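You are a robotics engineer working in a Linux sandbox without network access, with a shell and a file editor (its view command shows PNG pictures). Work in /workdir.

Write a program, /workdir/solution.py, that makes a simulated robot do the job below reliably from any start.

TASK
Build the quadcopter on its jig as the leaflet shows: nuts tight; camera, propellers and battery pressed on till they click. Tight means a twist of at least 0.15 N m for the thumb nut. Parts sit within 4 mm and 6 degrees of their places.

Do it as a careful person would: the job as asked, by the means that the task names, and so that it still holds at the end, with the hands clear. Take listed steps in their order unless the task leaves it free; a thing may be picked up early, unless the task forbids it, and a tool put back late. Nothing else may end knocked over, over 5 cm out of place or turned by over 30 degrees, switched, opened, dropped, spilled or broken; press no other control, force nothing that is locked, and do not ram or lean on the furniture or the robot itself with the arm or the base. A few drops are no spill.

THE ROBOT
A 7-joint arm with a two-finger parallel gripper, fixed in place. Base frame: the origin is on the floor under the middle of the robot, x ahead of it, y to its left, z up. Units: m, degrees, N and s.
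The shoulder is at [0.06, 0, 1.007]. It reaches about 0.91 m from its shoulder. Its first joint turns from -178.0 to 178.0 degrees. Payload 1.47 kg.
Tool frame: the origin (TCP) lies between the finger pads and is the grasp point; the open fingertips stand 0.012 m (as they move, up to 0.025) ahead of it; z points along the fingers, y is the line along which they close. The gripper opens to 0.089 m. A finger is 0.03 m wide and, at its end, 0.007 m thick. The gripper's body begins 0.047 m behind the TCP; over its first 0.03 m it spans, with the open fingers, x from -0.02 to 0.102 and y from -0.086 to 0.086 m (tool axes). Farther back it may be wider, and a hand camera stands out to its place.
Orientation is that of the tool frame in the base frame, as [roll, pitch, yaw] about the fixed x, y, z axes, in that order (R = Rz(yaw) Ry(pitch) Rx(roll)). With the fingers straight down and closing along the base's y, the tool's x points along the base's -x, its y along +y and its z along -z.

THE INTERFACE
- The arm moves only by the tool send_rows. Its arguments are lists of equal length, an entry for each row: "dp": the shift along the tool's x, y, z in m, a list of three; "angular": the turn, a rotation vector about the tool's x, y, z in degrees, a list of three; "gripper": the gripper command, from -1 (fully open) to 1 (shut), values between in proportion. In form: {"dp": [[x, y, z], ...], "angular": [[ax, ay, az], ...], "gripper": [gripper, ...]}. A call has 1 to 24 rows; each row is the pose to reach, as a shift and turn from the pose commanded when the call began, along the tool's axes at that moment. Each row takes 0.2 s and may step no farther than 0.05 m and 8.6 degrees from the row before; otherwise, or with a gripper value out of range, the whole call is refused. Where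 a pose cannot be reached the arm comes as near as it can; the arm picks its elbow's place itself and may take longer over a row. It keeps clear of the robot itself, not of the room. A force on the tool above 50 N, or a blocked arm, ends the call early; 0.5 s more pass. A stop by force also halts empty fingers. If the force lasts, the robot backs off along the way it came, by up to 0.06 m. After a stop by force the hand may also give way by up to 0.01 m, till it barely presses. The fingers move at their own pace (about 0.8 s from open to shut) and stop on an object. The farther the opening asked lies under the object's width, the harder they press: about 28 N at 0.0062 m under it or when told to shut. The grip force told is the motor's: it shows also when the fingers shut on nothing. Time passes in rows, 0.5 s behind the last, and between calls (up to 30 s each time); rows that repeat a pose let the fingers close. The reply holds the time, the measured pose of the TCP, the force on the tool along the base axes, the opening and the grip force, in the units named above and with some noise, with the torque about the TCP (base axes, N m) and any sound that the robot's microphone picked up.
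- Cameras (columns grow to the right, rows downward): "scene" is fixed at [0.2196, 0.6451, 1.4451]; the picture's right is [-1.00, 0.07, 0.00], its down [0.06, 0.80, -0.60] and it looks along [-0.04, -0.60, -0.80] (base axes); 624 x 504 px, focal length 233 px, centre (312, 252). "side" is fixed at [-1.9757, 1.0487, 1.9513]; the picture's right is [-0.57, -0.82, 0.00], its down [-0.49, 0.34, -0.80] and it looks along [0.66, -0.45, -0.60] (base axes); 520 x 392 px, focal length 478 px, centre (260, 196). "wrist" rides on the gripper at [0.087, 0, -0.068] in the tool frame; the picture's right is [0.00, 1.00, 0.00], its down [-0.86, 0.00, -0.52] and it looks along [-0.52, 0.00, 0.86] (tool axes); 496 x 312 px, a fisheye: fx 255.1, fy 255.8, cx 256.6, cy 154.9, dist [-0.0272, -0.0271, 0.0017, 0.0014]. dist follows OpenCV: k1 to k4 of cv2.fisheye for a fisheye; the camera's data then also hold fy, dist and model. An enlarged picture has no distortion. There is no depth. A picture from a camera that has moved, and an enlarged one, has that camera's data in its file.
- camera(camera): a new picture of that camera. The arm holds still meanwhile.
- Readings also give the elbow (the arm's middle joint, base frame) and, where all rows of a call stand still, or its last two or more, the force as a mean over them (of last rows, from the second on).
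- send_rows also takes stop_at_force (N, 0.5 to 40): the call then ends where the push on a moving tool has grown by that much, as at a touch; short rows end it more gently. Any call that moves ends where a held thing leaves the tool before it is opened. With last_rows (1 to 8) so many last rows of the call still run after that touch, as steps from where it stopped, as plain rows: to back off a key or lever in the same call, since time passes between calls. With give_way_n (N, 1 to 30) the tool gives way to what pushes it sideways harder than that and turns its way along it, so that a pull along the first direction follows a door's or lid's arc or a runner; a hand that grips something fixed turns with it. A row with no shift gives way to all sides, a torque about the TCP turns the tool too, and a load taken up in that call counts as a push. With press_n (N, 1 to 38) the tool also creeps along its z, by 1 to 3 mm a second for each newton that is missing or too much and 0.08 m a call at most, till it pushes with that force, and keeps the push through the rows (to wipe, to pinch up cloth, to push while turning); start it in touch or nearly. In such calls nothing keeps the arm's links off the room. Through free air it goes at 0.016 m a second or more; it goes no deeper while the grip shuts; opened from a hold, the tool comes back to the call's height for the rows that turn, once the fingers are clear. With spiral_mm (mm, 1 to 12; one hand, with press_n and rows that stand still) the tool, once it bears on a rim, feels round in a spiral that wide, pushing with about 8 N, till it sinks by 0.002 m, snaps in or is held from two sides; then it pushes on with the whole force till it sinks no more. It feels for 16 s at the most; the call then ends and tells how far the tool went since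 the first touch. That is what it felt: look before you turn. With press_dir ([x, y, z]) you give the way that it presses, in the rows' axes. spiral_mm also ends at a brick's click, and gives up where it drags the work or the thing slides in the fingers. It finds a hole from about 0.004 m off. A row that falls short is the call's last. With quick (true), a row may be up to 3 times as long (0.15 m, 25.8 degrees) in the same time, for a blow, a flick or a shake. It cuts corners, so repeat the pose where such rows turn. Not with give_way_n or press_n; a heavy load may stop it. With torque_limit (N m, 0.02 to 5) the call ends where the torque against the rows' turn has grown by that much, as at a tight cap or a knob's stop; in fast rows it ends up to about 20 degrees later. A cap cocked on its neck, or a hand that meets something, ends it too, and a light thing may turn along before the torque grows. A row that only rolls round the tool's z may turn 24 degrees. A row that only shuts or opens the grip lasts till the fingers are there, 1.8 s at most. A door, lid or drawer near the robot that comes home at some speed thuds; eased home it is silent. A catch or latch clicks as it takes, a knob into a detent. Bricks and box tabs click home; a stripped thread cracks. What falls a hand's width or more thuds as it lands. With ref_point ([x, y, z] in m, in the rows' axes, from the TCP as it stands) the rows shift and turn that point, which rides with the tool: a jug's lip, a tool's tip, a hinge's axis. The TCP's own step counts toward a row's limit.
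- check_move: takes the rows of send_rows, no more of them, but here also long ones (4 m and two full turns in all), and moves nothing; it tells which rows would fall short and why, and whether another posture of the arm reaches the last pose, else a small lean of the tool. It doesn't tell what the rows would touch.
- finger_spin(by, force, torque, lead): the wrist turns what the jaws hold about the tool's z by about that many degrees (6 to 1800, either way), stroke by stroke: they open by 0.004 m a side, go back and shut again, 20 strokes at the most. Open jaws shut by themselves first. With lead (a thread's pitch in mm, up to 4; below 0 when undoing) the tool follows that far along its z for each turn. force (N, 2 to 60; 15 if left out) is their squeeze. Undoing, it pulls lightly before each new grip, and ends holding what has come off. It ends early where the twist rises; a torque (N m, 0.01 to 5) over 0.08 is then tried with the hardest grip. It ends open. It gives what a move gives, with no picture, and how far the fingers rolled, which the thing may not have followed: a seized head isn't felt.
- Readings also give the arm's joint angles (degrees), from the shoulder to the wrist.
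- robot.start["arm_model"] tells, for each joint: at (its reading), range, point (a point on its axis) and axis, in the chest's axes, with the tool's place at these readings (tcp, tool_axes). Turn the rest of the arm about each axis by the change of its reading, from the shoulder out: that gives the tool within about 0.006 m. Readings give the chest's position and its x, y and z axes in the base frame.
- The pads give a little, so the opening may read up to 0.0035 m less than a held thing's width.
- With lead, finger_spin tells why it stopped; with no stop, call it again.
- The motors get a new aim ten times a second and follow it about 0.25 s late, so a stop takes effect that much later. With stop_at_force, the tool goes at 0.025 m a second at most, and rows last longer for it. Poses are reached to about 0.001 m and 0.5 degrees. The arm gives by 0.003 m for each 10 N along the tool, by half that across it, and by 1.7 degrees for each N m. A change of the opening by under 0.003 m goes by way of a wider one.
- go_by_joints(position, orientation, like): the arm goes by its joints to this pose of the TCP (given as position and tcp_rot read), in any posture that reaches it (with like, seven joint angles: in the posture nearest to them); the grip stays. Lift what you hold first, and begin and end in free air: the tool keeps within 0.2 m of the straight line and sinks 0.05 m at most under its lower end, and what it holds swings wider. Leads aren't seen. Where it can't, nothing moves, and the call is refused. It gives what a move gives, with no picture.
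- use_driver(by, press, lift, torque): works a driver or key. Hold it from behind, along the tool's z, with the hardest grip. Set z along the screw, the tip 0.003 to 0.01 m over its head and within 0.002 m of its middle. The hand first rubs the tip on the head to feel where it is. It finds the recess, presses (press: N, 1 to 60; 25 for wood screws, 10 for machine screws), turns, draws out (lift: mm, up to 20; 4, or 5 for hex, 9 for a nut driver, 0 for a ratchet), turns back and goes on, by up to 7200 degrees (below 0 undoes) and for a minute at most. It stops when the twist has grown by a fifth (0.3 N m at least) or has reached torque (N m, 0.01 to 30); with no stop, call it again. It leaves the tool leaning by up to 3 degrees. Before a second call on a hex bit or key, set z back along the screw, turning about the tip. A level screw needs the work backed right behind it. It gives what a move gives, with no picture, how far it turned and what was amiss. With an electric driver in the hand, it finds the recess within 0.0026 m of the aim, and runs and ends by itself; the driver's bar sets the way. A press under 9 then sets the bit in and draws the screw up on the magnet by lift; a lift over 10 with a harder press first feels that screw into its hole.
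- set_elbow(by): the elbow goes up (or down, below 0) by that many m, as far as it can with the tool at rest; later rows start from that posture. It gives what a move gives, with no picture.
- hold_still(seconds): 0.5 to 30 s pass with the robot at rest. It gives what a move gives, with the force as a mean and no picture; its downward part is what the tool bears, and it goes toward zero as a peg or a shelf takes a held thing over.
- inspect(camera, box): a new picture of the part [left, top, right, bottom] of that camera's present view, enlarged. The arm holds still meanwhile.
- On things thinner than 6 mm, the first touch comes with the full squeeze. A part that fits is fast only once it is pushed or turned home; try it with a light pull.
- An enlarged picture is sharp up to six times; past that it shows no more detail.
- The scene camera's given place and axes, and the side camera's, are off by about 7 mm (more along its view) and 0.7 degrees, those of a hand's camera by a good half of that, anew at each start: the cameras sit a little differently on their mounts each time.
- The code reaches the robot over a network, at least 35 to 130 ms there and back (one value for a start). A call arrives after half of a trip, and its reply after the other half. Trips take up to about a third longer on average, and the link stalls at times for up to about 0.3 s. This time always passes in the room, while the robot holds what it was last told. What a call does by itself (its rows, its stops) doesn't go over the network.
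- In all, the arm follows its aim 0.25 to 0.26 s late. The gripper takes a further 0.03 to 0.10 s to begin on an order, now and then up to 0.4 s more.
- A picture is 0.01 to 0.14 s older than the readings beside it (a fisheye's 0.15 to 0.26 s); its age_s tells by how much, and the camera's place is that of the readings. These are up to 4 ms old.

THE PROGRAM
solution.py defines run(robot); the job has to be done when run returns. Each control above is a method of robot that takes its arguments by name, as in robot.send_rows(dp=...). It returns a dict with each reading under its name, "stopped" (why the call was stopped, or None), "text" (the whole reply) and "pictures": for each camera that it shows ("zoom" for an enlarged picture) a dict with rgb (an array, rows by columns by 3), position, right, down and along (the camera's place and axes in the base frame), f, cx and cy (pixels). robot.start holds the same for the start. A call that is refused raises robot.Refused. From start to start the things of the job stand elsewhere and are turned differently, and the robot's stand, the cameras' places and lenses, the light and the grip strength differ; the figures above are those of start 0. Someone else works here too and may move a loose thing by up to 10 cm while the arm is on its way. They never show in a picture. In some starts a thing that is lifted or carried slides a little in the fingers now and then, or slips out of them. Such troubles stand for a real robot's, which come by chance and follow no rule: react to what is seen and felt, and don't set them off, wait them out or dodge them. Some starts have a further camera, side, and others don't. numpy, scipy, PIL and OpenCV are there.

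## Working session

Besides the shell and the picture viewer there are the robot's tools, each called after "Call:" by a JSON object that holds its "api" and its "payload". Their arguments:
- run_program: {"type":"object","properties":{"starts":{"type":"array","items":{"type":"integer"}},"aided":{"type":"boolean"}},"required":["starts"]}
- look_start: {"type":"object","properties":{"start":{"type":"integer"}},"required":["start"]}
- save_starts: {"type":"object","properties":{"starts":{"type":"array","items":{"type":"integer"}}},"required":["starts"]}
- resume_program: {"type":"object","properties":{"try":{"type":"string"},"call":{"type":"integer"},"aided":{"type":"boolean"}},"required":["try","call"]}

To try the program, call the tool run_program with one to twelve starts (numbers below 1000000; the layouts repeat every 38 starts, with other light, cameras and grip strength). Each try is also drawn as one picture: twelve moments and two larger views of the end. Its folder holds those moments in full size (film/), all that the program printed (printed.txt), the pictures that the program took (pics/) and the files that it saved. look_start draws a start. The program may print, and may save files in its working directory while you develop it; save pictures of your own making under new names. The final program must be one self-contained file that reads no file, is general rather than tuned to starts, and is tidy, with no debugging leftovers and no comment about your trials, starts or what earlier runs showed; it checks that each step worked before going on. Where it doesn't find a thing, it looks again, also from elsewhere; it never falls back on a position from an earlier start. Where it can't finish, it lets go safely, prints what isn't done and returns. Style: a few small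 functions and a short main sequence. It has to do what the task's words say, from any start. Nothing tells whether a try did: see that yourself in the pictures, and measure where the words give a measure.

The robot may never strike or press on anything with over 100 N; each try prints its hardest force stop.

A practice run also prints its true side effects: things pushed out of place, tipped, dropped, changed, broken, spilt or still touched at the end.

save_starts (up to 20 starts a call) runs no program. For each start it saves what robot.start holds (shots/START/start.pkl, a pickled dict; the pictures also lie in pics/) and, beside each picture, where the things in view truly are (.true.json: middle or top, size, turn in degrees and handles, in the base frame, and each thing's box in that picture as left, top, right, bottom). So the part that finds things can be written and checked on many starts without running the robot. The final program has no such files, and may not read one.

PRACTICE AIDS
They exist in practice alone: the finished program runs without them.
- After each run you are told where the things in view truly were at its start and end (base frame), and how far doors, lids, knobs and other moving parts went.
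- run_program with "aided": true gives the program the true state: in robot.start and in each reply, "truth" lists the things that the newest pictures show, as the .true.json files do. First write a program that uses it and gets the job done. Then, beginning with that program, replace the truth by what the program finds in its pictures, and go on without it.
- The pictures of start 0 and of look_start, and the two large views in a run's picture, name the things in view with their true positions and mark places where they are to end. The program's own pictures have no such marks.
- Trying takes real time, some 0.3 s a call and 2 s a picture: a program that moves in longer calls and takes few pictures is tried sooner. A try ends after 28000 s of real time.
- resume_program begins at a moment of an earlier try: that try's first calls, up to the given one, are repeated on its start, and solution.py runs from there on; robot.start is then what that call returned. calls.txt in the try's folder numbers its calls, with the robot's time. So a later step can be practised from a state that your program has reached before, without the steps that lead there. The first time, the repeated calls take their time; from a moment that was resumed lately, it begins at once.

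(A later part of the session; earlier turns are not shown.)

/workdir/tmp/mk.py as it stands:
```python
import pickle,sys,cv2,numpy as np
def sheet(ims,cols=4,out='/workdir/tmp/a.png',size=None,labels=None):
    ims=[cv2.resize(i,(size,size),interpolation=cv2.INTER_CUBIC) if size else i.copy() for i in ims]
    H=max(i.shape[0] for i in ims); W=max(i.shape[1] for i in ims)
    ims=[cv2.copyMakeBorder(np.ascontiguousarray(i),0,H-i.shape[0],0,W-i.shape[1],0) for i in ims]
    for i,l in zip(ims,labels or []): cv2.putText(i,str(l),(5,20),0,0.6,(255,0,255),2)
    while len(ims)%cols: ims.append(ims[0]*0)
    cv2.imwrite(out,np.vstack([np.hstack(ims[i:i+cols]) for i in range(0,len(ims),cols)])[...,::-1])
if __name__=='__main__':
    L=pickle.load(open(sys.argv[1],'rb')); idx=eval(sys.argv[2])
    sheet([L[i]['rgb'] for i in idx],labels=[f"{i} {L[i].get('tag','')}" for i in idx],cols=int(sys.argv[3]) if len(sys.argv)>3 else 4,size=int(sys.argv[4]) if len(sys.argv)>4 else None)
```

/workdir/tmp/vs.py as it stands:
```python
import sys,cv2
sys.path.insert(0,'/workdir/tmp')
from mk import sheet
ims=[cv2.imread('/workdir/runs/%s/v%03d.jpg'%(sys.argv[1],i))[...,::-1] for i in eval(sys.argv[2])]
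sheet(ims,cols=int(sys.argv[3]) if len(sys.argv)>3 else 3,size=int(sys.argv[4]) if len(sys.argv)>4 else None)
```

Call:
{"api": "run_program", "payload": {"starts": [145,183,150,188,143,108,71,72,73,75]}}

```text
start 145: the program ran to its end; ended at 1993 s after 1168 calls; force stops 0; side effects: none; picture: runs/031_start145/film.png
truly, at the start (base frame, m): bottom plate middle [0.656, 0.358, 0.777], turned 133.0 degrees; red motor arm middle [0.129, 0.557, 0.76], turned -147.0 degrees; yellow motor arm middle [0.39, 0.288, 0.758], turned 5.0 degrees; yellow motor arm middle [0.353, 0.703, 0.761], turned -54.0 degrees; red motor arm middle [0.356, 0.581, 0.761], turned 47.0 degrees; spacer sleeve middle [0.701, 0.134, 0.758], turned 160.0 degrees; spacer sleeve middle [0.802, 0.33, 0.758], turned -1.0 degrees; clamp plate middle [0.899, 0.212, 0.754], turned 149.0 degrees; speed controller board middle [0.607, 0.251, 0.756], turned -43.0 degrees; flight controller board middle [0.655, 0.197, 0.756], turned -43.0 degrees; top plate middle [0.812, 0.223, 0.759], turned -43.0 degrees; red propeller middle [0.384, 0.327, 0.747], turned -109.0 degrees; yellow propeller middle [0.229, 0.613, 0.75], turned -173.0 degrees; yellow propeller middle [0.534, 0.596, 0.744], turned -43.0 degrees; red propeller middle [0.384, 0.469, 0.75], turned -52.0 degrees; thumb nut middle [0.48, 0.261, 0.746], turned 31.0 degrees
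truly, at the end (base frame, m): bottom plate middle [0.526, 0.392, 0.783], turned -45.0 degrees; red motor arm middle [0.472, 0.403, 0.776], turned 176.0 degrees; yellow motor arm middle [0.536, 0.338, 0.776], turned -86.0 degrees; yellow motor arm middle [0.53, 0.462, 0.776], turned 95.0 degrees; red motor arm middle [0.596, 0.397, 0.776], turned -4.0 degrees; clamp plate middle [0.534, 0.399, 0.778], turned 135.0 degrees; speed controller board middle [0.538, 0.404, 0.774], turned -45.0 degrees; flight controller board middle [0.533, 0.399, 0.782], turned -45.0 degrees; top plate middle [0.534, 0.399, 0.798], turned -45.0 degrees; red propeller middle [0.433, 0.405, 0.788], turned 177.0 degrees; yellow propeller middle [0.526, 0.5, 0.788], turned 95.0 degrees; yellow propeller middle [0.539, 0.3, 0.788], turned 94.0 degrees; red propeller middle [0.634, 0.394, 0.788], turned -4.0 degrees; thumb nut middle [0.565, 0.431, 0.803], turned 83.0 degrees; thumb nut middle [0.503, 0.369, 0.803], turned 32.0 degrees; nose camera middle [0.482, 0.349, 0.772], turned -45.0 degrees
256 there is no free way for the arm
686 the yellow propeller slipped out of the fingers
708 the yellow propeller was not caught
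809 the red propeller has moved
904 the yellow propeller was not caught
966 the yellow propeller was not caught
1019 the yellow propeller was not caught

start 183: the program ran to its end; ended at 1522 s after 880 calls; force stops 0; side effects: none; picture: runs/031_start183/film.png
truly, at the start (base frame, m): bottom plate middle [0.656, 0.358, 0.777], turned 133.0 degrees; red motor arm middle [0.129, 0.557, 0.76], turned -147.0 degrees; yellow motor arm middle [0.39, 0.288, 0.758], turned 5.0 degrees; yellow motor arm middle [0.353, 0.703, 0.761], turned -54.0 degrees; red motor arm middle [0.356, 0.581, 0.761], turned 47.0 degrees; spacer sleeve middle [0.701, 0.134, 0.758], turned 160.0 degrees; spacer sleeve middle [0.802, 0.33, 0.758], turned -1.0 degrees; clamp plate middle [0.899, 0.212, 0.754], turned 149.0 degrees; speed controller board middle [0.607, 0.251, 0.756], turned -43.0 degrees; flight controller board middle [0.655, 0.197, 0.756], turned -43.0 degrees; top plate middle [0.812, 0.223, 0.759], turned -43.0 degrees; red propeller middle [0.384, 0.327, 0.747], turned -109.0 degrees; yellow propeller middle [0.229, 0.613, 0.75], turned -173.0 degrees; yellow propeller middle [0.534, 0.596, 0.744], turned -43.0 degrees; red propeller middle [0.384, 0.469, 0.75], turned -52.0 degrees; thumb nut middle [0.48, 0.261, 0.746], turned 31.0 degrees
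truly, at the end (base frame, m): bottom plate middle [0.526, 0.392, 0.783], turned -45.0 degrees; red motor arm middle [0.471, 0.402, 0.776], turned 176.0 degrees; yellow motor arm middle [0.537, 0.338, 0.776], turned -86.0 degrees; yellow motor arm middle [0.53, 0.462, 0.776], turned 95.0 degrees; red motor arm middle [0.596, 0.397, 0.776], turned -5.0 degrees; clamp plate middle [0.534, 0.399, 0.778], turned 135.0 degrees; speed controller board middle [0.538, 0.404, 0.774], turned -45.0 degrees; flight controller board middle [0.534, 0.399, 0.782], turned -45.0 degrees; top plate middle [0.534, 0.399, 0.798], turned -45.0 degrees; red propeller middle [0.433, 0.405, 0.788], turned 177.0 degrees; yellow propeller middle [0.539, 0.3, 0.788], turned -86.0 degrees; yellow propeller middle [0.527, 0.5, 0.788], turned 94.0 degrees; red propeller middle [0.634, 0.394, 0.788], turned -4.0 degrees; thumb nut middle [0.565, 0.431, 0.803], turned -122.0 degrees; thumb nut middle [0.503, 0.369, 0.803], turned -168.0 degrees; nose camera middle [0.483, 0.348, 0.772], turned -45.0 degrees

start 150: the program ran to its end; ended at 1484 s after 867 calls; force stops 0; side effects: none; picture: runs/031_start150/film.png
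truly, at the start (base frame, m): bottom plate middle [0.596, -0.264, 0.771], turned -166.0 degrees; red motor arm middle [0.288, -0.147, 0.755], turned 87.0 degrees; yellow motor arm middle [0.259, 0.02, 0.761], turned -38.0 degrees; yellow motor arm middle [0.592, 0.144, 0.755], turned -139.0 degrees; red motor arm middle [0.597, -0.129, 0.76], turned 170.0 degrees; spacer sleeve middle [0.503, -0.211, 0.76], turned -149.0 degrees; spacer sleeve middle [0.247, -0.089, 0.752], turned 15.0 degrees; clamp plate middle [0.5, -0.311, 0.764], turned 13.0 degrees; speed controller board middle [0.397, -0.296, 0.756], turned -88.0 degrees; flight controller board middle [0.393, -0.368, 0.756], turned -88.0 degrees; top plate middle [0.524, -0.459, 0.759], turned -88.0 degrees; red propeller middle [0.316, -0.09, 0.744], turned -43.0 degrees; yellow propeller middle [0.307, 0.296, 0.744], turned -127.0 degrees; yellow propeller middle [0.495, -0.055, 0.752], turned 77.0 degrees; red propeller middle [0.61, 0.029, 0.744], turned 65.0 degrees; thumb nut middle [0.253, -0.402, 0.746], turned -165.0 degrees
truly, at the end (base frame, m): bottom plate middle [0.449, -0.145, 0.783], turned -90.0 degrees; red motor arm middle [0.418, -0.099, 0.776], turned 131.0 degrees; yellow motor arm middle [0.42, -0.192, 0.776], turned -129.0 degrees; yellow motor arm middle [0.502, -0.098, 0.776], turned 51.0 degrees; red motor arm middle [0.503, -0.191, 0.776], turned -49.0 degrees; clamp plate middle [0.46, -0.145, 0.778], turned 90.0 degrees; speed controller board middle [0.467, -0.146, 0.774], turned -90.0 degrees; flight controller board middle [0.46, -0.146, 0.782], turned -90.0 degrees; top plate middle [0.46, -0.145, 0.798], turned 90.0 degrees; red propeller middle [0.528, -0.22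, 0.788], turned -49.0 degrees; yellow propeller middle [0.395, -0.222, 0.788], turned 50.0 degrees; yellow propeller middle [0.525, -0.068, 0.788], turned 51.0 degrees; red propeller middle [0.393, -0.07, 0.788], turned -48.0 degrees; thumb nut middle [0.416, -0.145, 0.803], turned -127.0 degrees; thumb nut middle [0.504, -0.145, 0.803], turned 23.0 degrees; nose camera middle [0.388, -0.145, 0.772], turned -90.0 degrees

start 188: the program ran to its end; ended at 1370 s after 826 calls; force stops 0; side effects: none; picture: runs/031_start188/film.png
truly, at the start (base frame, m): bottom plate middle [0.596, -0.264, 0.771], turned -166.0 degrees; red motor arm middle [0.288, -0.147, 0.755], turned 87.0 degrees; yellow motor arm middle [0.259, 0.02, 0.761], turned -38.0 degrees; yellow motor arm middle [0.592, 0.144, 0.755], turned -139.0 degrees; red motor arm middle [0.597, -0.129, 0.76], turned 170.0 degrees; spacer sleeve middle [0.503, -0.211, 0.76], turned -149.0 degrees; spacer sleeve middle [0.247, -0.089, 0.752], turned 15.0 degrees; clamp plate middle [0.5, -0.311, 0.764], turned 13.0 degrees; speed controller board middle [0.397, -0.296, 0.756], turned -88.0 degrees; flight controller board middle [0.393, -0.368, 0.756], turned -88.0 degrees; top plate middle [0.524, -0.459, 0.759], turned -88.0 degrees; red propeller middle [0.316, -0.09, 0.744], turned -43.0 degrees; yellow propeller middle [0.307, 0.296, 0.744], turned -127.0 degrees; yellow propeller middle [0.495, -0.055, 0.752], turned 77.0 degrees; red propeller middle [0.61, 0.029, 0.744], turned 65.0 degrees; thumb nut middle [0.253, -0.402, 0.746], turned -165.0 degrees
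truly, at the end (base frame, m): bottom plate middle [0.449, -0.145, 0.783], turned -90.0 degrees; red motor arm middle [0.419, -0.099, 0.776], turned 129.0 degrees; yellow motor arm middle [0.502, -0.098, 0.776], turned 50.0 degrees; yellow motor arm middle [0.419, -0.192, 0.776], turned -130.0 degrees; red motor arm middle [0.502, -0.191, 0.776], turned -50.0 degrees; clamp plate middle [0.46, -0.145, 0.778], turned 90.0 degrees; speed controller board middle [0.467, -0.145, 0.774], turned -90.0 degrees; flight controller board middle [0.46, -0.145, 0.782], turned -90.0 degrees; top plate middle [0.46, -0.146, 0.798], turned -90.0 degrees; red propeller middle [0.527, -0.22, 0.788], turned 131.0 degrees; yellow propeller middle [0.526, -0.069, 0.788], turned -130.0 degrees; yellow propeller middle [0.394, -0.221, 0.788], turned -131.0 degrees; red propeller middle [0.395, -0.069, 0.788], turned -49.0 degrees; thumb nut middle [0.416, -0.145, 0.803], turned 157.0 degrees; thumb nut middle [0.504, -0.145, 0.804], turned -126.0 degrees; nose camera middle [0.388, -0.145, 0.772], turned -90.0 degrees

start 143: the program ran to its end; ended at 1765 s after 995 calls; force stops 0; side effects: none; picture: runs/031_start143/film.png
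truly, at the start (base frame, m): bottom plate middle [0.546, 0.394, 0.777], turned 124.0 degrees; red motor arm middle [0.084, 0.571, 0.761], turned -130.0 degrees; yellow motor arm middle [0.336, 0.613, 0.761], turned -17.0 degrees; yellow motor arm middle [0.188, 0.713, 0.766], turned -167.0 degrees; red motor arm middle [0.509, 0.541, 0.755], turned 113.0 degrees; spacer sleeve middle [0.301, 0.323, 0.752], turned 160.0 degrees; spacer sleeve middle [0.37, 0.333, 0.752], turned 90.0 degrees; clamp plate middle [0.623, 0.289, 0.766], turned -45.0 degrees; speed controller board middle [0.476, 0.265, 0.756], turned -45.0 degrees; flight controller board middle [0.523, 0.21, 0.756], turned -45.0 degrees; top plate middle [0.68, 0.233, 0.759], turned -45.0 degrees; red propeller middle [0.441, 0.644, 0.744], turned -43.0 degrees; yellow propeller middle [0.181, 0.671, 0.752], turned -42.0 degrees; yellow propeller middle [0.309, 0.465, 0.748], turned -128.0 degrees; red propeller middle [0.145, 0.51, 0.75], turned 70.0 degrees; thumb nut middle [0.725, 0.366, 0.746], turned -102.0 degrees
truly, at the end (base frame, m): bottom plate middle [0.421, 0.427, 0.783], turned -45.0 degrees; red motor arm middle [0.366, 0.438, 0.776], turned 176.0 degrees; yellow motor arm middle [0.424, 0.497, 0.776], turned 96.0 degrees; yellow motor arm middle [0.433, 0.373, 0.776], turned -84.0 degrees; red motor arm middle [0.491, 0.432, 0.776], turned -4.0 degrees; clamp plate middle [0.429, 0.435, 0.778], turned -45.0 degrees; speed controller board middle [0.433, 0.44, 0.774], turned -45.0 degrees; flight controller board middle [0.429, 0.435, 0.782], turned -45.0 degrees; top plate middle [0.428, 0.434, 0.798], turned -45.0 degrees; red propeller middle [0.328, 0.44, 0.788], turned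 -3.0 degrees; yellow propeller middle [0.437, 0.335, 0.788], turned -85.0 degrees; yellow propeller middle [0.42, 0.535, 0.788], turned -84.0 degrees; red propeller middle [0.529, 0.429, 0.788], turned -5.0 degrees; thumb nut middle [0.459, 0.466, 0.803], turned -53.0 degrees; thumb nut middle [0.397, 0.404, 0.803], turned 119.0 degrees; nose camera middle [0.377, 0.384, 0.772], turned -45.0 degrees

start 108: the program ran to its end; ended at 1508 s after 887 calls; force stops 0; side effects: none; picture: runs/031_start108/film.png
truly, at the start (base frame, m): bottom plate middle [0.692, 0.249, 0.779], turned -45.0 degrees; red motor arm middle [0.454, 0.154, 0.755], turned 163.0 degrees; yellow motor arm middle [0.391, 0.673, 0.755], turned -37.0 degrees; yellow motor arm middle [0.322, 0.275, 0.762], turned -70.0 degrees; red motor arm middle [0.478, 0.539, 0.761], turned 73.0 degrees; spacer sleeve middle [0.698, 0.345, 0.752], turned 62.0 degrees; clamp plate middle [0.752, 0.188, 0.766], turned -45.0 degrees; speed controller board middle [0.605, 0.165, 0.756], turned -45.0 degrees; flight controller board middle [0.651, 0.11, 0.756], turned -45.0 degrees; top plate middle [0.809, 0.132, 0.759], turned -45.0 degrees; red propeller middle [0.209, 0.567, 0.746], turned 144.0 degrees; yellow propeller middle [0.304, 0.288, 0.745], turned -60.0 degrees; yellow propeller middle [0.317, 0.593, 0.75], turned -179.0 degrees; red propeller middle [0.45, 0.322, 0.752], turned 51.0 degrees; thumb nut middle [0.542, 0.186, 0.748], turned 78.0 degrees; thumb nut middle [0.606, 0.037, 0.752], turned -122.0 degrees
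truly, at the end (base frame, m): bottom plate middle [0.527, 0.321, 0.783], turned -45.0 degrees; red motor arm middle [0.596, 0.325, 0.776], turned -6.0 degrees; yellow motor arm middle [0.53, 0.391, 0.776], turned 96.0 degrees; yellow motor arm middle [0.537, 0.267, 0.776], turned -86.0 degrees; red motor arm middle [0.472, 0.331, 0.776], turned 176.0 degrees; clamp plate middle [0.534, 0.329, 0.778], turned -45.0 degrees; speed controller board middle [0.538, 0.333, 0.774], turned -45.0 degrees; flight controller board middle [0.534, 0.328, 0.782], turned -45.0 degrees; top plate middle [0.534, 0.329, 0.798], turned -45.0 degrees; red propeller middle [0.434, 0.334, 0.788], turned 177.0 degrees; yellow propeller middle [0.526, 0.429, 0.788], turned -85.0 degrees; yellow propeller middle [0.54, 0.229, 0.788], turned -87.0 degrees; red propeller middle [0.634, 0.321, 0.788], turned -5.0 degrees; thumb nut middle [0.565, 0.36, 0.803], turned -165.0 degrees; thumb nut middle [0.503, 0.298, 0.803], turned -72.0 degrees; nose camera middle [0.483, 0.277, 0.773], turned -44.0 degrees

start 71: the program ran to its end; ended at 1438 s after 836 calls; force stops 0; side effects: none; picture: runs/031_start71/film.png
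truly, at the start (base frame, m): bottom plate middle [0.701, 0.063, 0.779], turned 125.0 degrees; red motor arm middle [0.263, 0.594, 0.761], turned -42.0 degrees; yellow motor arm middle [0.425, 0.319, 0.755], turned -137.0 degrees; yellow motor arm middle [0.292, 0.369, 0.767], turned 159.0 degrees; red motor arm middle [0.405, 0.443, 0.763], turned 57.0 degrees; spacer sleeve middle [0.356, 0.16, 0.752], turned 121.0 degrees; spacer sleeve middle [0.721, -0.152, 0.752], turned -57.0 degrees; clamp plate middle [0.614, -0.11, 0.765], turned -139.0 degrees; speed controller board middle [0.568, 0.067, 0.756], turned -52.0 degrees; flight controller board middle [0.607, 0.006, 0.756], turned -52.0 degrees; top plate middle [0.766, 0.008, 0.759], turned -52.0 degrees; red propeller middle [0.526, 0.408, 0.744], turned -41.0 degrees; yellow propeller middle [0.467, 0.303, 0.752], turned -98.0 degrees; yellow propeller middle [0.336, 0.597, 0.744], turned -41.0 degrees; red propeller middle [0.325, 0.351, 0.751], turned -63.0 degrees; thumb nut middle [0.528, 0.203, 0.754], turned 64.0 degrees
truly, at the end (base frame, m): bottom plate middle [0.491, 0.216, 0.783], turned -45.0 degrees; red motor arm middle [0.561, 0.22, 0.776], turned -4.0 degrees; yellow motor arm middle [0.495, 0.285, 0.776], turned 95.0 degrees; yellow motor arm middle [0.502, 0.161, 0.776], turned -85.0 degrees; red motor arm middle [0.436, 0.226, 0.776], turned 175.0 degrees; clamp plate middle [0.498, 0.223, 0.778], turned -45.0 degrees; speed controller board middle [0.503, 0.228, 0.774], turned -45.0 degrees; flight controller board middle [0.498, 0.223, 0.782], turned -45.0 degrees; top plate middle [0.499, 0.223, 0.798], turned -45.0 degrees; red propeller middle [0.599, 0.218, 0.788], turned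 -4.0 degrees; yellow propeller middle [0.492, 0.324, 0.788], turned 94.0 degrees; yellow propeller middle [0.505, 0.123, 0.788], turned 94.0 degrees; red propeller middle [0.398, 0.23, 0.788], turned 176.0 degrees; thumb nut middle [0.53, 0.254, 0.803], turned 156.0 degrees; thumb nut middle [0.467, 0.192, 0.803], turned -140.0 degrees; nose camera middle [0.447, 0.172, 0.772], turned -45.0 degrees

start 72: the program ran to its end; ended at 1460 s after 870 calls; force stops 0; side effects: none; picture: runs/031_start72/film.png
truly, at the start (base frame, m): bottom plate middle [0.67, 0.234, 0.779], turned -48.0 degrees; red motor arm middle [0.227, 0.339, 0.762], turned 160.0 degrees; yellow motor arm middle [0.567, 0.434, 0.755], turned 150.0 degrees; yellow motor arm middle [0.436, 0.359, 0.763], turned -25.0 degrees; red motor arm middle [0.465, 0.666, 0.755], turned 39.0 degrees; spacer sleeve middle [0.346, 0.236, 0.752], turned 99.0 degrees; spacer sleeve middle [0.631, 0.341, 0.752], turned -125.0 degrees; clamp plate middle [0.746, 0.193, 0.766], turned 125.0 degrees; speed controller board middle [0.579, 0.155, 0.756], turned -48.0 degrees; flight controller board middle [0.622, 0.097, 0.756], turned -48.0 degrees; top plate middle [0.78, 0.11, 0.759], turned -48.0 degrees; red propeller middle [0.516, 0.529, 0.744], turned -35.0 degrees; yellow propeller middle [0.225, 0.557, 0.75], turned -16.0 degrees; yellow propeller middle [0.379, 0.692, 0.744], turned 70.0 degrees; red propeller middle [0.385, 0.494, 0.75], turned -95.0 degrees; thumb nut middle [0.672, -0.116, 0.746], turned -73.0 degrees
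truly, at the end (base frame, m): bottom plate middle [0.491, 0.286, 0.783], turned -45.0 degrees; red motor arm middle [0.437, 0.296, 0.776], turned 177.0 degrees; yellow motor arm middle [0.502, 0.232, 0.776], turned -84.0 degrees; yellow motor arm middle [0.495, 0.356, 0.776], turned 96.0 degrees; red motor arm middle [0.561, 0.291, 0.776], turned -4.0 degrees; clamp plate middle [0.499, 0.293, 0.778], turned 135.0 degrees; speed controller board middle [0.503, 0.298, 0.774], turned -44.0 degrees; flight controller board middle [0.499, 0.293, 0.782], turned -44.0 degrees; top plate middle [0.499, 0.293, 0.798], turned -45.0 degrees; red propeller middle [0.399, 0.298, 0.788], turned -3.0 degrees; yellow propeller middle [0.506, 0.194, 0.788], turned -85.0 degrees; yellow propeller middle [0.491, 0.394, 0.788], turned -85.0 degrees; red propeller middle [0.599, 0.288, 0.788], turned 177.0 degrees; thumb nut middle [0.53, 0.325, 0.803], turned -64.0 degrees; thumb nut middle [0.468, 0.262, 0.803], turned -107.0 degrees; nose camera middle [0.448, 0.242, 0.772], turned -45.0 degrees
76 the yellow motor arm slipped out of the fingers
398 the camera slipped out of the fingers

start 73: the program ran to its end; ended at 1602 s after 928 calls; force stops 0; side effects: none; picture: runs/031_start73/film.png
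truly, at the start (base frame, m): bottom plate middle [0.648, 0.211, 0.779], turned 101.0 degrees; red motor arm middle [0.223, 0.482, 0.761], turned 3.0 degrees; yellow motor arm middle [0.319, 0.377, 0.761], turned -21.0 degrees; yellow motor arm middle [0.138, 0.368, 0.771], turned -149.0 degrees; red motor arm middle [0.263, 0.632, 0.756], turned -24.0 degrees; spacer sleeve middle [0.676, 0.064, 0.758], turned -51.0 degrees; clamp plate middle [0.345, 0.184, 0.756], turned 12.0 degrees; speed controller board middle [0.534, 0.094, 0.756], turned -45.0 degrees; flight controller board middle [0.581, 0.039, 0.756], turned -45.0 degrees; top plate middle [0.738, 0.061, 0.759], turned -45.0 degrees; red propeller middle [0.409, 0.301, 0.752], turned -161.0 degrees; yellow propeller middle [0.474, 0.478, 0.744], turned 122.0 degrees; yellow propeller middle [0.583, 0.338, 0.744], turned -103.0 degrees; red propeller middle [0.207, 0.6, 0.746], turned 58.0 degrees; thumb nut middle [0.873, 0.145, 0.746], turned -7.0 degrees; nose camera middle [0.517, -0.019, 0.756], turned -176.0 degrees
truly, at the end (base frame, m): bottom plate middle [0.455, 0.25, 0.783], turned -45.0 degrees; red motor arm middle [0.401, 0.262, 0.776], turned 175.0 degrees; yellow motor arm middle [0.46, 0.32, 0.776], turned 95.0 degrees; yellow motor arm middle [0.466, 0.196, 0.776], turned -86.0 degrees; red motor arm middle [0.526, 0.255, 0.776], turned -4.0 degrees; clamp plate middle [0.463, 0.258, 0.778], turned 135.0 degrees; speed controller board middle [0.468, 0.262, 0.774], turned -45.0 degrees; flight controller board middle [0.463, 0.258, 0.782], turned -45.0 degrees; top plate middle [0.464, 0.258, 0.798], turned -45.0 degrees; red propeller middle [0.564, 0.253, 0.788], turned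 177.0 degrees; yellow propeller middle [0.469, 0.158, 0.788], turned 94.0 degrees; yellow propeller middle [0.456, 0.358, 0.788], turned 94.0 degrees; red propeller middle [0.363, 0.265, 0.788], turned 175.0 degrees; thumb nut middle [0.495, 0.289, 0.803], turned -26.0 degrees; thumb nut middle [0.432, 0.227, 0.803], turned -69.0 degrees; nose camera middle [0.412, 0.207, 0.772], turned -45.0 degrees
120 the clamp plate was not caught
176 the bottom plate slipped out of the fingers
248 the red motor arm slipped out of the fingers
267 the red motor arm has moved

start 75: the program ran to its end; ended at 1472 s after 877 calls; force stops 0; side effects: none; picture: runs/031_start75/film.png
truly, at the start (base frame, m): bottom plate middle [0.335, 0.236, 0.772], turned 13.0 degrees; red motor arm middle [0.139, 0.665, 0.759], turned -84.0 degrees; yellow motor arm middle [0.389, 0.533, 0.761], turned -143.0 degrees; yellow motor arm middle [0.304, 0.731, 0.755], turned -81.0 degrees; red motor arm middle [0.172, 0.341, 0.755], turned 112.0 degrees; spacer sleeve middle [0.421, 0.311, 0.76], turned 62.0 degrees; spacer sleeve middle [0.474, 0.032, 0.752], turned -33.0 degrees; clamp plate middle [0.593, 0.27, 0.761], turned 41.0 degrees; speed controller board middle [0.499, 0.2, 0.756], turned -45.0 degrees; flight controller board middle [0.545, 0.145, 0.756], turned -45.0 degrees; top plate middle [0.703, 0.167, 0.759], turned -45.0 degrees; red propeller middle [0.318, 0.246, 0.745], turned 18.0 degrees; yellow propeller middle [0.227, 0.624, 0.75], turned -114.0 degrees; yellow propeller middle [0.337, 0.491, 0.75], turned -7.0 degrees; red propeller middle [0.059, 0.472, 0.744], turned 151.0 degrees; thumb nut middle [0.586, 0.38, 0.746], turned 38.0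 degrees
truly, at the end (base frame, m): bottom plate middle [0.42, 0.357, 0.783], turned -45.0 degrees; red motor arm middle [0.366, 0.367, 0.776], turned 176.0 degrees; yellow motor arm middle [0.43, 0.302, 0.776], turned -86.0 degrees; yellow motor arm middle [0.424, 0.427, 0.776], turned 96.0 degrees; red motor arm middle [0.49, 0.362, 0.776], turned -4.0 degrees; clamp plate middle [0.428, 0.365, 0.778], turned -45.0 degrees; speed controller board middle [0.433, 0.369, 0.774], turned -45.0 degrees; flight controller board middle [0.428, 0.364, 0.782], turned -45.0 degrees; top plate middle [0.428, 0.364, 0.798], turned 135.0 degrees; red propeller middle [0.328, 0.37, 0.788], turned -4.0 degrees; yellow propeller middle [0.433, 0.264, 0.788], turned -87.0 degrees; yellow propeller middle [0.42, 0.465, 0.788], turned 95.0 degrees; red propeller middle [0.529, 0.359, 0.788], turned -3.0 degrees; thumb nut middle [0.459, 0.396, 0.803], turned -23.0 degrees; thumb nut middle [0.397, 0.333, 0.803], turned 60.0 degrees; nose camera middle [0.377, 0.313, 0.773], turned -45.0 degrees
```

```bash
cd /workdir/tmp; cat ends.py; python ends.py 031; cd ../runs/031_start145; grep -v '   \. ' out.txt | cut -c1-200 | awk '($1>=249 && $1<=300) || ($1>=670)' | grep -v 'turned\|   left\|lowered\|inserted\|check '
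```

```text
import sys,re,glob,cv2; sys.path.insert(0,'/workdir/tmp')
from mk import sheet
ims=[]
for r in sorted(glob.glob('/workdir/runs/%s_start*'%sys.argv[1])):
    n=re.findall(r'end picture (\d+)',open(r+'/out.txt').read())
    if n:
        im=cv2.imread(r+'/v%03d.jpg'%int(n[-1]))[...,::-1].copy(); cv2.putText(im,r.split('start')[-1],(4,50),0,1,(255,0,0),2); ims.append(im)
sheet(ims,cols=5,size=380)
 252  425.4 frame [0, 1, 2, 3, 4]
 256  431.6 find clamp plate fit1.02 at[-126.  390.    6.] t9  [78, 79]
 256  431.6 pick clamp plate w46 m-2.58 drop0.0 pitch-55 roll-0 tip[ 5.9 -5.9 17.2] to [  20. -260.   -2.]
 256  431.6 !! there is no free way for the arm
 260  442.0 find clamp plate fit1.00 at[-127.  392.    7.] t12  [80, 81]
 260  442.0 pick clamp plate w3 m-2.71 drop0.0 pitch-45 roll0 tip[-13.6  12.3  15.7] to [  20. -260.   -2.]
 263  446.1 confirm True 82 [-0.05  0.13  0.37] [ 0.2  0.3 -0.2]
 270  458.5 held 83 0.10  | 0.95 d[-0.  -0.   0.1] r[0.4 0.8 0.1] | 0.98 d[-1.2  0.1  0.6] r[ 0.2  2.9 -0.2] 
 275  465.6 parked clamp plate fit1.00 at[  20. -260.    9.] t0 
 280  472.3 find clamp plate fit1.06 at[  20. -260.    9.] t0  [84, 85]
 280  472.3 pick clamp plate w44 m0.91 drop0.0 pitch0 roll0 tip[0.  0.  0.2] to [ 1.  0. 19.]
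 282  478.1 confirm True 86 [-0.05 -0.01  0.03] [ 0.2 -0.1 -0. ]
 289  489.0 held 87 0.23  | 0.74 d[0.2 0.1 0.1] r[ 0.1 -0.3  0.1] | 0.73 d[ 0.5  0.1 -0.2] r[ 0.1 -0.1  0.1] 
 296  500.6 rub (1.6,) [ 0.   0.3 -1. ]
 300  510.5 rub (1.6,) [-0.1 -0.1  0.1]
 670 1119.1 TIGHT True
 670 1119.1 ==== STEP 14 yellow propeller real 1785 cpu 83 mem 576
 678 1130.9 find yellow propeller fit1.06 at[-139. -139.   -3.] t0  [138, 139]
 678 1130.9 pick yellow propeller w14 m-0.68 drop0.7 pitch0 roll-15 tip[ 0.  -0.1  3.9] to [  20. -248.   -2.]
 680 1134.3 confirm True 140 [-0.05  0.04  0.18] [ 0.3  0.4 -0.1]
 686 1144.1 !! the yellow propeller slipped out of the fingers
 691 1150.4    + found yellow propeller fit1.04 at[-138. -138.   -3.] t1 
 699 1162.1 find yellow propeller fit1.06 at[-139. -139.   -3.] t1  [145, 146]
 699 1162.1 pick yellow propeller w14 m-0.73 drop0.4 pitch0 roll-15 tip[ 0.  -0.   4.2] to [  44. -236.   -2.]
 701 1165.8 confirm True 147 [ 0.27 -0.06  0.45] [-0.5 -0.5  0.1]
 708 1176.0 !! the yellow propeller was not caught
 717 1189.9 find yellow propeller fit1.06 at[  65. -367.    2.] t0  [150, 151]
 717 1189.9 SHOVE yellow propeller fit1.06 at[  65. -367.    2.] t0  [-65.99   0.88   0.  ] (np.float64(49.17902470948854), array([ 9.46, -3.83,  0.  ]))
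 736 1231.9 find yellow propeller fit1.05 at[  71. -371.    3.] t0  [156, 157]
 736 1231.9 SHOVE yellow propeller fit1.05 at[  71. -371.    3.] t0  [-53.14 -39.14   0.  ] (np.float64(39.82253362044053), array([ 2.73, -0.9 ,  0.  ]))
 751 1263.6 find yellow propeller fit1.01 at[  90. -379.    2.] t1  [160, 161]
 751 1263.6 pick yellow propeller w14 m1.09 drop0.0 pitch0 roll0 tip[0.  0.  1.8] to [-66. -76.  34.]
 753 1269.2 confirm True 162 [0.07 0.05 0.16] [ 0.3  0.1 -0. ]
 761 1283.6 held 163 0.36  | 0.80 d[-0.2  0.3 -0.2] r[-0.2  0.4 -0.1] | 0.80 d[-0.6  0.2 -0.2] r[-3.   0.9 -0. ] 
 769 1294.8 BUILT yellow propeller [0. 0. 0.] [0. 0. 0.] 
 769 1294.8 ==== STEP 15 red propeller real 1972 cpu 98 mem 576
 777 1307.5 find red propeller fit1.05 at[  -2. -152.    3.] t1  [166, 167]
 777 1307.5 pick red propeller w14 m1.04 drop0.0 pitch-6 roll-0 tip[-0.3  0.   1.8] to [-68.  74.  34.]
 779 1312.4 confirm True 168 [-0.08 -0.12 -0.13] [-0.4  0.1 -0. ]
 786 1322.9 held 169 0.06  | 0.72 d[-0.  0.  0.] r[0.1 1.6 0.6] | 0.76 d[-0.1  0.   0.3] r[-0.8  1.7  0.5] 
 793 1334.4 rub (1.6,) [ 0.5 -0.2 -1.2]
 799 1342.8 BUILT red propeller [0. 0. 0.] [ 0.  0. -0.] 
 799 1342.8 ==== STEP 16 red propeller real 2045 cpu 100 mem 576
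 807 1355.8 find red propeller fit1.06 at[157. -57.  -4.] t1  [172, 173]
 807 1355.8 pick red propeller w14 m1.19 drop0.0 pitch0 roll0 tip[0.  0.  1.8] to [ 67. -75.  35.]
 809 1361.5 confirm False 174 [0. 0. 0.] [-0. -0.  0.]
 809 1361.5 !! the red propeller has moved
 822 1382.5 find red propeller fit1.05 at[155.  -2.  -3.] t1  [179, 180]
 822 1382.5 pick red propeller w14 m1.35 drop0.0 pitch0 roll0 tip[0.  0.  1.8] to [ 67. -75.  35.]
 824 1386.6 confirm True 181 [-0.03 -0.03 -0.05] [-0.2  0.2 -0. ]
 831 1397.6 held 182 1.23  | 0.83 d[-0.8 -0.  -0.9] r[0.2 0.5 0.6] | 0.85 d[-1.5 -0.  -0.9] r[-2.   0.9  0.7] 
 841 1414.3 rub (2.2,) [ 0.2  0.3 -0.1]
 850 1427.3 BUILT red propeller [-0.  0. -0.] [-0.  0. -0.] 
 850 1427.3 ==== STEP 17 yellow propeller real 2156 cpu 104 mem 576
 862 1447.4 find yellow propeller fit1.02 at[-164. -143.   -4.] t179  [187, 188]
 862 1447.4 SHOVE yellow propeller fit1.02 at[-164. -143.   -4.] t179  [-13.77 -64.55   0.  ] (np.float64(87.10028393268124), array([ 23.16, -17.5 ,   0.  ]))
 878 1486.1 find yellow propeller fit1.03 at[-125. -118.   -4.] t180  [191, 192]
 878 1486.1 SHOVE yellow propeller fit1.03 at[-125. -118.   -4.] t180  [ 47.52 -45.81   0.  ] (np.float64(73.84224574235385), array([10.1 , -7.09,  0.  ]))
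 893 1520.1 find yellow propeller fit0.99 at[-128. -101.   -4.] t180  [195, 196]
 893 1520.1 pick yellow propeller w14 m-9.70 drop0.0 pitch-150 roll-41 tip[11.5 -0.3 -0.3] to [   8. -164.    6.]
 896 1530.1 confirm True 197 [-0.05 -0.01 -0.28] [-0.6  0.2  0. ]
 904 1541.5 !! the yellow propeller was not caught
 913 1557.8 find yellow propeller fit1.02 at[-127. -101.   -3.] t178  [200, 201]
 947 1603.9    + found battery fit0.99 at[168. 402.   4.] t1 
 955 1619.2 find yellow propeller fit1.03 at[-127. -102.   -4.] t180  [221, 222]
 955 1619.2 pick yellow propeller w14 m-9.94 drop0.0 pitch150 roll41 tip[11.8 -0.2 -1. ] to [  44. -236.    6.]
 958 1628.9 confirm True 223 [ 0.06 -0.02 -0.17] [0.5 0.  0. ]
 966 1639.6 !! the yellow propeller was not caught
 975 1653.8 find yellow propeller fit1.02 at[-126. -103.   -3.] t179  [226, 227]
 975 1653.8 SHOVE yellow propeller fit1.02 at[-126. -103.   -3.] t179  [  9.52 -31.6    0.  ] (np.float64(123.8196608651538), array([ 18.63, -14.11,   0.  ]))
 990 1682.7 find yellow propeller fit0.99 at[-124. -101.   -4.] t179  [230, 231]
 990 1682.7 SHOVE yellow propeller fit0.99 at[-124. -101.   -4.] t179  [-54.36  37.43   0.  ] (np.float64(-160.43071578164748), array([ 8.54, -9.24,  0.  ]))
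1009 1723.2 find yellow propeller fit1.03 at[-121. -115.   -3.] t179  [236, 237]
1009 1723.2 pick yellow propeller w14 m-8.67 drop0.0 pitch-156 roll-0 tip[-36.4   0.   -0.5] to [  44. -236.    6.]
1011 1729.9 confirm True 238 [0.01 0.05 0.27] [-0.2 -0.1 -0. ]
1019 1740.8 !! the yellow propeller was not caught
1028 1754.7 find yellow propeller fit0.90 at[-124. -119.   -1.] t91  [241, 242]
1062 1801.5    + found battery fit1.01 at[168. 401.   4.] t3 
1070 1816.9 find yellow propeller fit0.95 at[-124. -119.   -1.] t90  [262, 263]
1070 1816.9 SHOVE yellow propeller fit0.95 at[-124. -119.   -1.] t90  [-26.8   19.26   0.  ] (np.float64(-48.22559061850943), array([ 8.81, -8.16,  0.  ]))
1085 1849.4 find yellow propeller fit1.02 at[-130. -130.   -4.] t1  [266, 267]
1085 1849.4 pick yellow propeller w14 m0.55 drop0.0 pitch28 roll-0 tip[ 8.2 -0.   8. ] to [  44. -212.    0.]
1088 1860.3 confirm True 268 [ 0.08 -0.03  0.3 ] [-0.2 -0.7 -0.2]
1095 1871.6 held 269 0.34  | 0.73 d[-0.2  0.2 -0.2] r[-0.6  0.1 -0.3] | 0.77 d[-0.4  0.3 -0.2] r[-2.3  0.9  0.4] 
1099 1878.6 parked yellow propeller fit1.02 at[  44. -212.    5.] t0 
1108 1893.8 find yellow propeller fit1.03 at[  44. -213.    2.] t0  [272, 273]
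1108 1893.8 pick yellow propeller w14 m2.02 drop0.0 pitch0 roll0 tip[0.  0.  2.3] to [66. 75. 35.]
1110 1897.6 confirm True 274 [ 0.01  0.34 -0.36] [2.3 0.1 0.1]
1120 1915.5 held 275 0.28  | 0.76 d[-0.2  0.1 -0.2] r[ 0.   0.  -0.1] | 0.79 d[-0.1  0.2 -0.2] r[ 2.   0.1 -0.3] 
1128 1927.0 BUILT yellow propeller [0. 0. 0.] [-0. -0. -0.] 
1128 1927.0 ==== STEP 18 battery real 2594 cpu 159 mem 576
1132 1932.5 find battery fit1.03 at[168. 402.   4.] t1  [276, 277]
1132 1932.5 pick battery w54 m0.52 drop0.0 pitch20 roll0 tip[ 0.   1.5 16. ] to [ 1. -0. 49.]
1136 1943.9 confirm True 278 [ 0.27 -0.01 -0.6 ] [ 0.3 -0.5  0.2]
1143 1955.6 held 279 1.17  | 0.42 d[0.3 0.  0.4] r[-0.1 -0.3 -0. ] | 0.60 d[ 0.3 -0.   1.1] r[0.4 3.3 0.3] 
1152 1970.5 rub (2.2,) [ 0.9 -1.4 -1.1]
1155 1973.9 BUILT battery [0. 0. 0.] [0. 0. 0.] 
1159 1980.0 final nut [-0.62 -0.84 -0.48] [-0.  0.  0.] 
1163 1985.8 final nut [-0.73 -0.29 -0.89] [-0.  0.  0.] 
1167 1991.3 end picture 284
1167 1991.3 end picture 285
1168 1993.1 END real 2663 cpu 162
```

View /workdir/tmp/a.png

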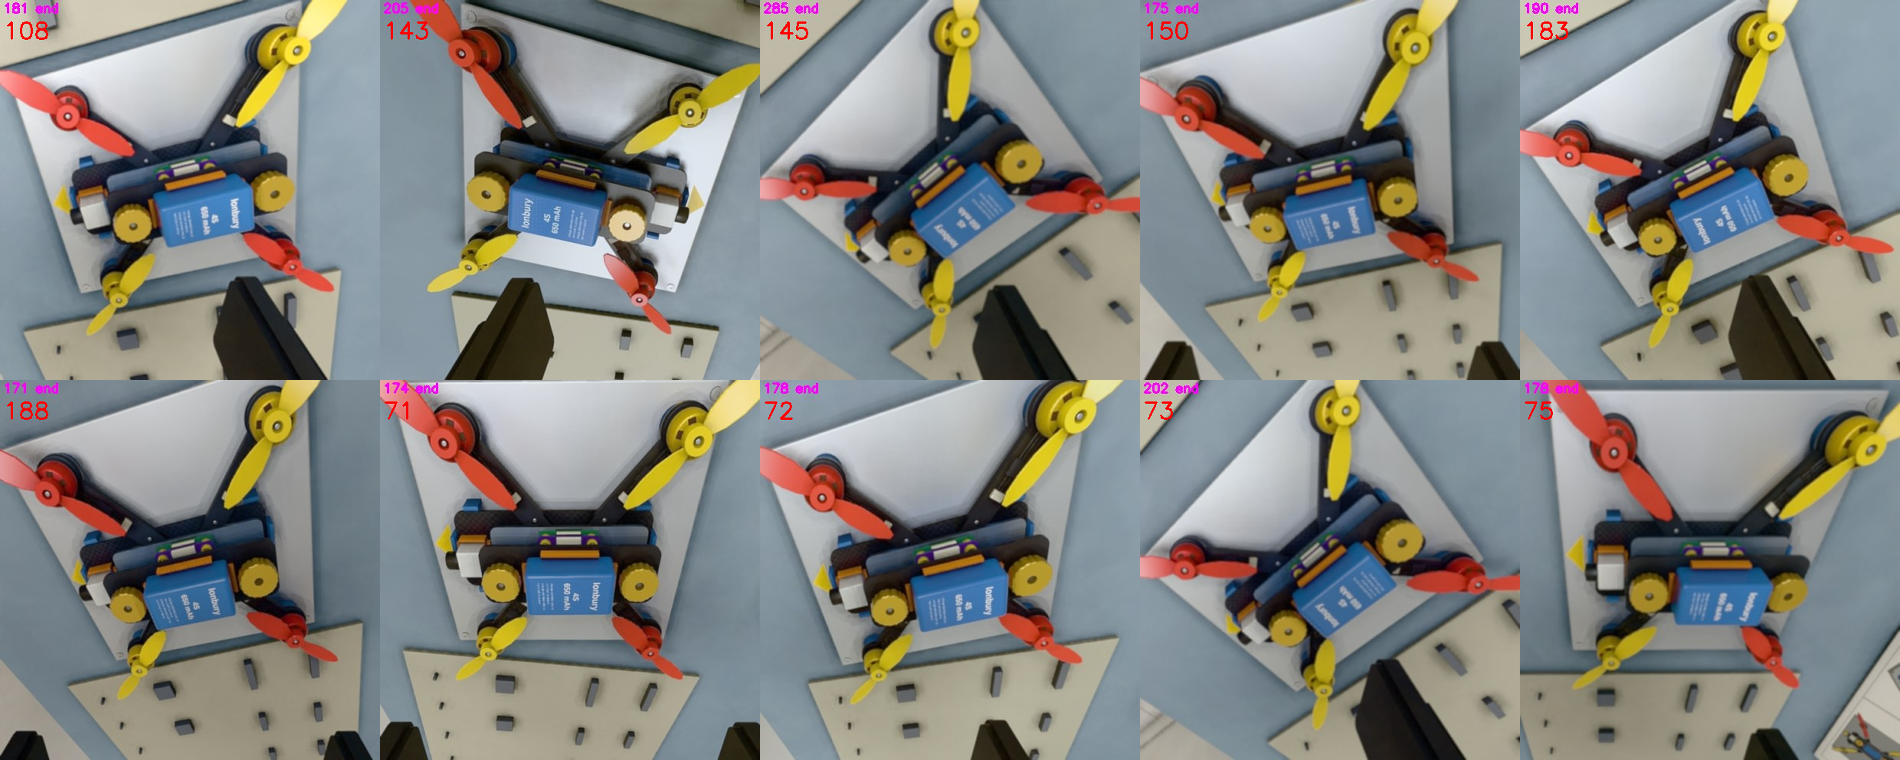

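```bash
cd /workdir/tmp; python vs.py 031_start145 "[138,140,147,150,156,160,187,191,195,197,230,241]" 4 440; cd ../runs/031_start145; awk '($1>=678 && $1<=728)' out.txt | cut -c1-170 | grep -v "send_rows [0-9]* {} .* o88"
```

```text
 678 1130.9 find yellow propeller fit1.06 at[-139. -139.   -3.] t0  [138, 139]
 678 1130.9 pick yellow propeller w14 m-0.68 drop0.7 pitch0 roll-15 tip[ 0.  -0.1  3.9] to [  20. -248.   -2.]
 679 1134.3   . send_rows 7 {} z799.4 j54,57,-5,63,4,45,-88 F [0.3, -0.4, 0.3] M [-0.02, 0.02, -0.02] o22.5 g0  
 680 1134.3 confirm True 140 [-0.05  0.04  0.18] [ 0.3  0.4 -0.1]
 681 1135.8   . send_rows 3 {'stop_at_force': 5} z791.1 j55,59,-5,61,3,46,-87 F [0.0, 0.2, -0.2] M [-0.01, 0.01, 0.02] o22.5 g0  
 682 1137.0   . send_rows 3 {'stop_at_force': 5} z782.4 j55,60,-5,60,3,46,-87 F [-0.4, -0.1, -0.5] M [0.02, 0.03, 0.0] o22.5 g0  
 683 1139.5   . send_rows 10 {'stop_at_force': 3} z769.1 j54,63,-4,58,3,45,-87 F [0.1, 0.5, -0.2] M [0.04, -0.02, -0.01] o22.5 g0  
 683 1139.5    left 0.8
 684 1140.9   . send_rows 2 {} z769.1 j54,63,-4,58,3,45,-87 F [-0.4, -0.4, 0.0] M [0.02, -0.03, 0.01] o13.4 g28  
 685 1142.2   . send_rows 4 {} z782.3 j54,62,-4,58,3,46,-87 F [-0.2, 0.4, -0.3] M [-0.01, 0.0, -0.02] o13.4 g28  
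 686 1144.1   . send_rows 11 {} z810.1 j65,47,-10,77,8,51,-56 F [-0.7, 1.5, -0.3] M [-0.09, 0.0, -0.02] o0.1 g20 STOP row 7: the held thing left the tool; the commanded p
 686 1144.1 !! the yellow propeller slipped out of the fingers
 687 1145.1   . send_rows 1 {} z825.5 j65,46,-10,76,8,52,-56 F [0.7, -0.2, 0.5] M [-0.03, -0.02, 0.01] o0.1 g20  
 688 1147.6   . send_rows 10 {} z881.0 j60,17,-5,120,33,19,-49 F [0.6, -0.4, 0.7] M [0.01, 0.0, -0.01] o89.0 g0  
 690 1150.4   . send_rows 10 {} z883.9 j68,35,-9,83,9,59,-48 F [-0.4, -0.3, -0.6] M [0.01, -0.01, 0.0] o89.0 g0  
 691 1150.4    + found yellow propeller fit1.04 at[-138. -138.   -3.] t1 
 692 1154.1   . send_rows 11 {} z856.1 j52,21,-7,119,35,16,-46 F [0.0, 0.8, 0.1] M [0.03, -0.02, 0.0] o89.0 g0  
 694 1156.8   . send_rows 10 {} z863.1 j58,36,-13,86,12,57,-48 F [0.4, 0.7, 0.6] M [-0.05, -0.02, -0.02] o89.0 g0  
 695 1156.8 check yellow motor arm True 0.72 0.69 [-0.15  0.21  0.26] [-0.  -0.   0.1] 144 
 696 1159.4   . send_rows 8 {} z827.7 j49,38,-2,95,34,25,-56 F [-0.7, -0.7, 1.1] M [-0.03, 0.02, -0.01] o89.0 g0  
 698 1162.1   . send_rows 10 {} z831.9 j56,58,-7,52,10,68,-56 F [-0.7, -0.2, -0.2] M [0.0, 0.0, 0.02] o89.0 g0  
 699 1162.1 find yellow propeller fit1.06 at[-139. -139.   -3.] t1  [145, 146]
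 699 1162.1 pick yellow propeller w14 m-0.73 drop0.4 pitch0 roll-15 tip[ 0.  -0.   4.2] to [  44. -236.   -2.]
 700 1165.8   . send_rows 9 {} z799.9 j54,57,-4,64,5,44,-89 F [0.6, 0.6, 0.3] M [0.0, 0.02, 0.01] o21.8 g0  
 701 1165.8 confirm True 147 [ 0.27 -0.06  0.45] [-0.5 -0.5  0.1]
 702 1167.2   . send_rows 3 {'stop_at_force': 5} z791.2 j54,57,-4,64,6,43,-90 F [0.4, 0.2, 0.7] M [0.0, 0.02, -0.01] o21.8 g0  
 703 1168.3   . send_rows 3 {'stop_at_force': 5} z782.7 j54,59,-4,63,6,42,-90 F [0.7, -0.1, 0.2] M [0.04, -0.01, 0.02] o21.8 g0  
 704 1171.2   . send_rows 10 {'stop_at_force': 3} z768.9 j54,61,-4,61,5,42,-89 F [-0.4, 0.9, -0.2] M [0.01, -0.01, 0.02] o21.8 g0 STOP row 10: touch 
 704 1171.2    left 0.4
 705 1172.5   . send_rows 2 {} z765.4 j54,62,-4,61,5,42,-89 F [-0.2, -0.1, -0.3] M [0.0, -0.02, 0.0] o0.3 g22 STOP row 2: the held thing left the tool; the commanded pose
 706 1173.9   . send_rows 2 {} z768.3 j54,61,-4,61,5,42,-89 F [1.1, -0.4, 3.1] M [-0.04, -0.02, -0.01] o22.0 g0  
 707 1175.0   . send_rows 3 {} z779.5 j54,59,-4,64,5,42,-89 F [1.0, 0.3, -0.3] M [-0.03, 0.0, 0.02] o22.0 g0  
 708 1176.0   . send_rows 2 {} z797.2 j53,57,-4,63,5,44,-89 F [-0.6, -0.7, 0.5] M [0.01, 0.01, 0.0] o22.0 g0  
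 708 1176.0 !! the yellow propeller was not caught
 709 1177.0   . send_rows 1 {} z828.9 j53,55,-3,62,4,47,-89 F [0.6, -0.5, 0.4] M [-0.01, -0.02, 0.03] o22.0 g0  
 713 1183.2 check yellow motor arm True 0.71 0.71 [-0.04 -0.08  0.25] [ 0. -0. -0.] 149 
 717 1189.9 find yellow propeller fit1.06 at[  65. -367.    2.] t0  [150, 151]
 717 1189.9 SHOVE yellow propeller fit1.06 at[  65. -367.    2.] t0  [-65.99   0.88   0.  ] (np.float64(49.17902470948854), array([ 9.46, -3.83,  0.  ]))
 718 1197.1   . send_rows 20 {} z804.8 j79,42,-13,89,14,40,11 F [0.2, 0.2, 0.0] M [0.03, -0.01, 0.0] o0.1 g22  
 719 1198.9   . send_rows 6 {'stop_at_force': 3} z783.9 j79,44,-14,89,16,39,9 F [-0.5, -0.1, -0.2] M [0.01, -0.01, -0.02] o0.1 g23  
 720 1202.0   . send_rows 13 {'stop_at_force': 3} z774.3 j79,45,-14,88,16,38,10 F [0.1, -0.5, 0.0] M [-0.03, 0.04, 0.0] o0.1 g22  
 720 1202.0    left 0.4
 721 1202.8   . send_rows 1 {} z775.0 j79,45,-14,88,16,38,10 F [0.4, 0.6, 1.2] M [-0.01, 0.02, 0.01] o0.1 g23  
 722 1206.8   . send_rows 17 {'stop_at_force': 6} z775.7 j86,41,-14,95,14,35,16 F [-0.5, -0.1, 0.2] M [0.0, 0.02, 0.03] o0.1 g22  
 723 1208.7   . send_rows 7 {} z805.6 j86,39,-15,94,13,39,16 F [0.3, 1.5, 1.0] M [-0.04, -0.01, -0.02] o0.1 g22  
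 724 1209.5   . send_rows 1 {} z825.3 j86,37,-15,94,12,41,17 F [-0.4, -0.7, -0.5] M [0.01, 0.01, -0.03] o0.1 g22  
 728 1216.4 check yellow motor arm True 0.70 0.72 [-0.14 -0.21  0.08] [-0.  -0.  -0.1] 153 
```

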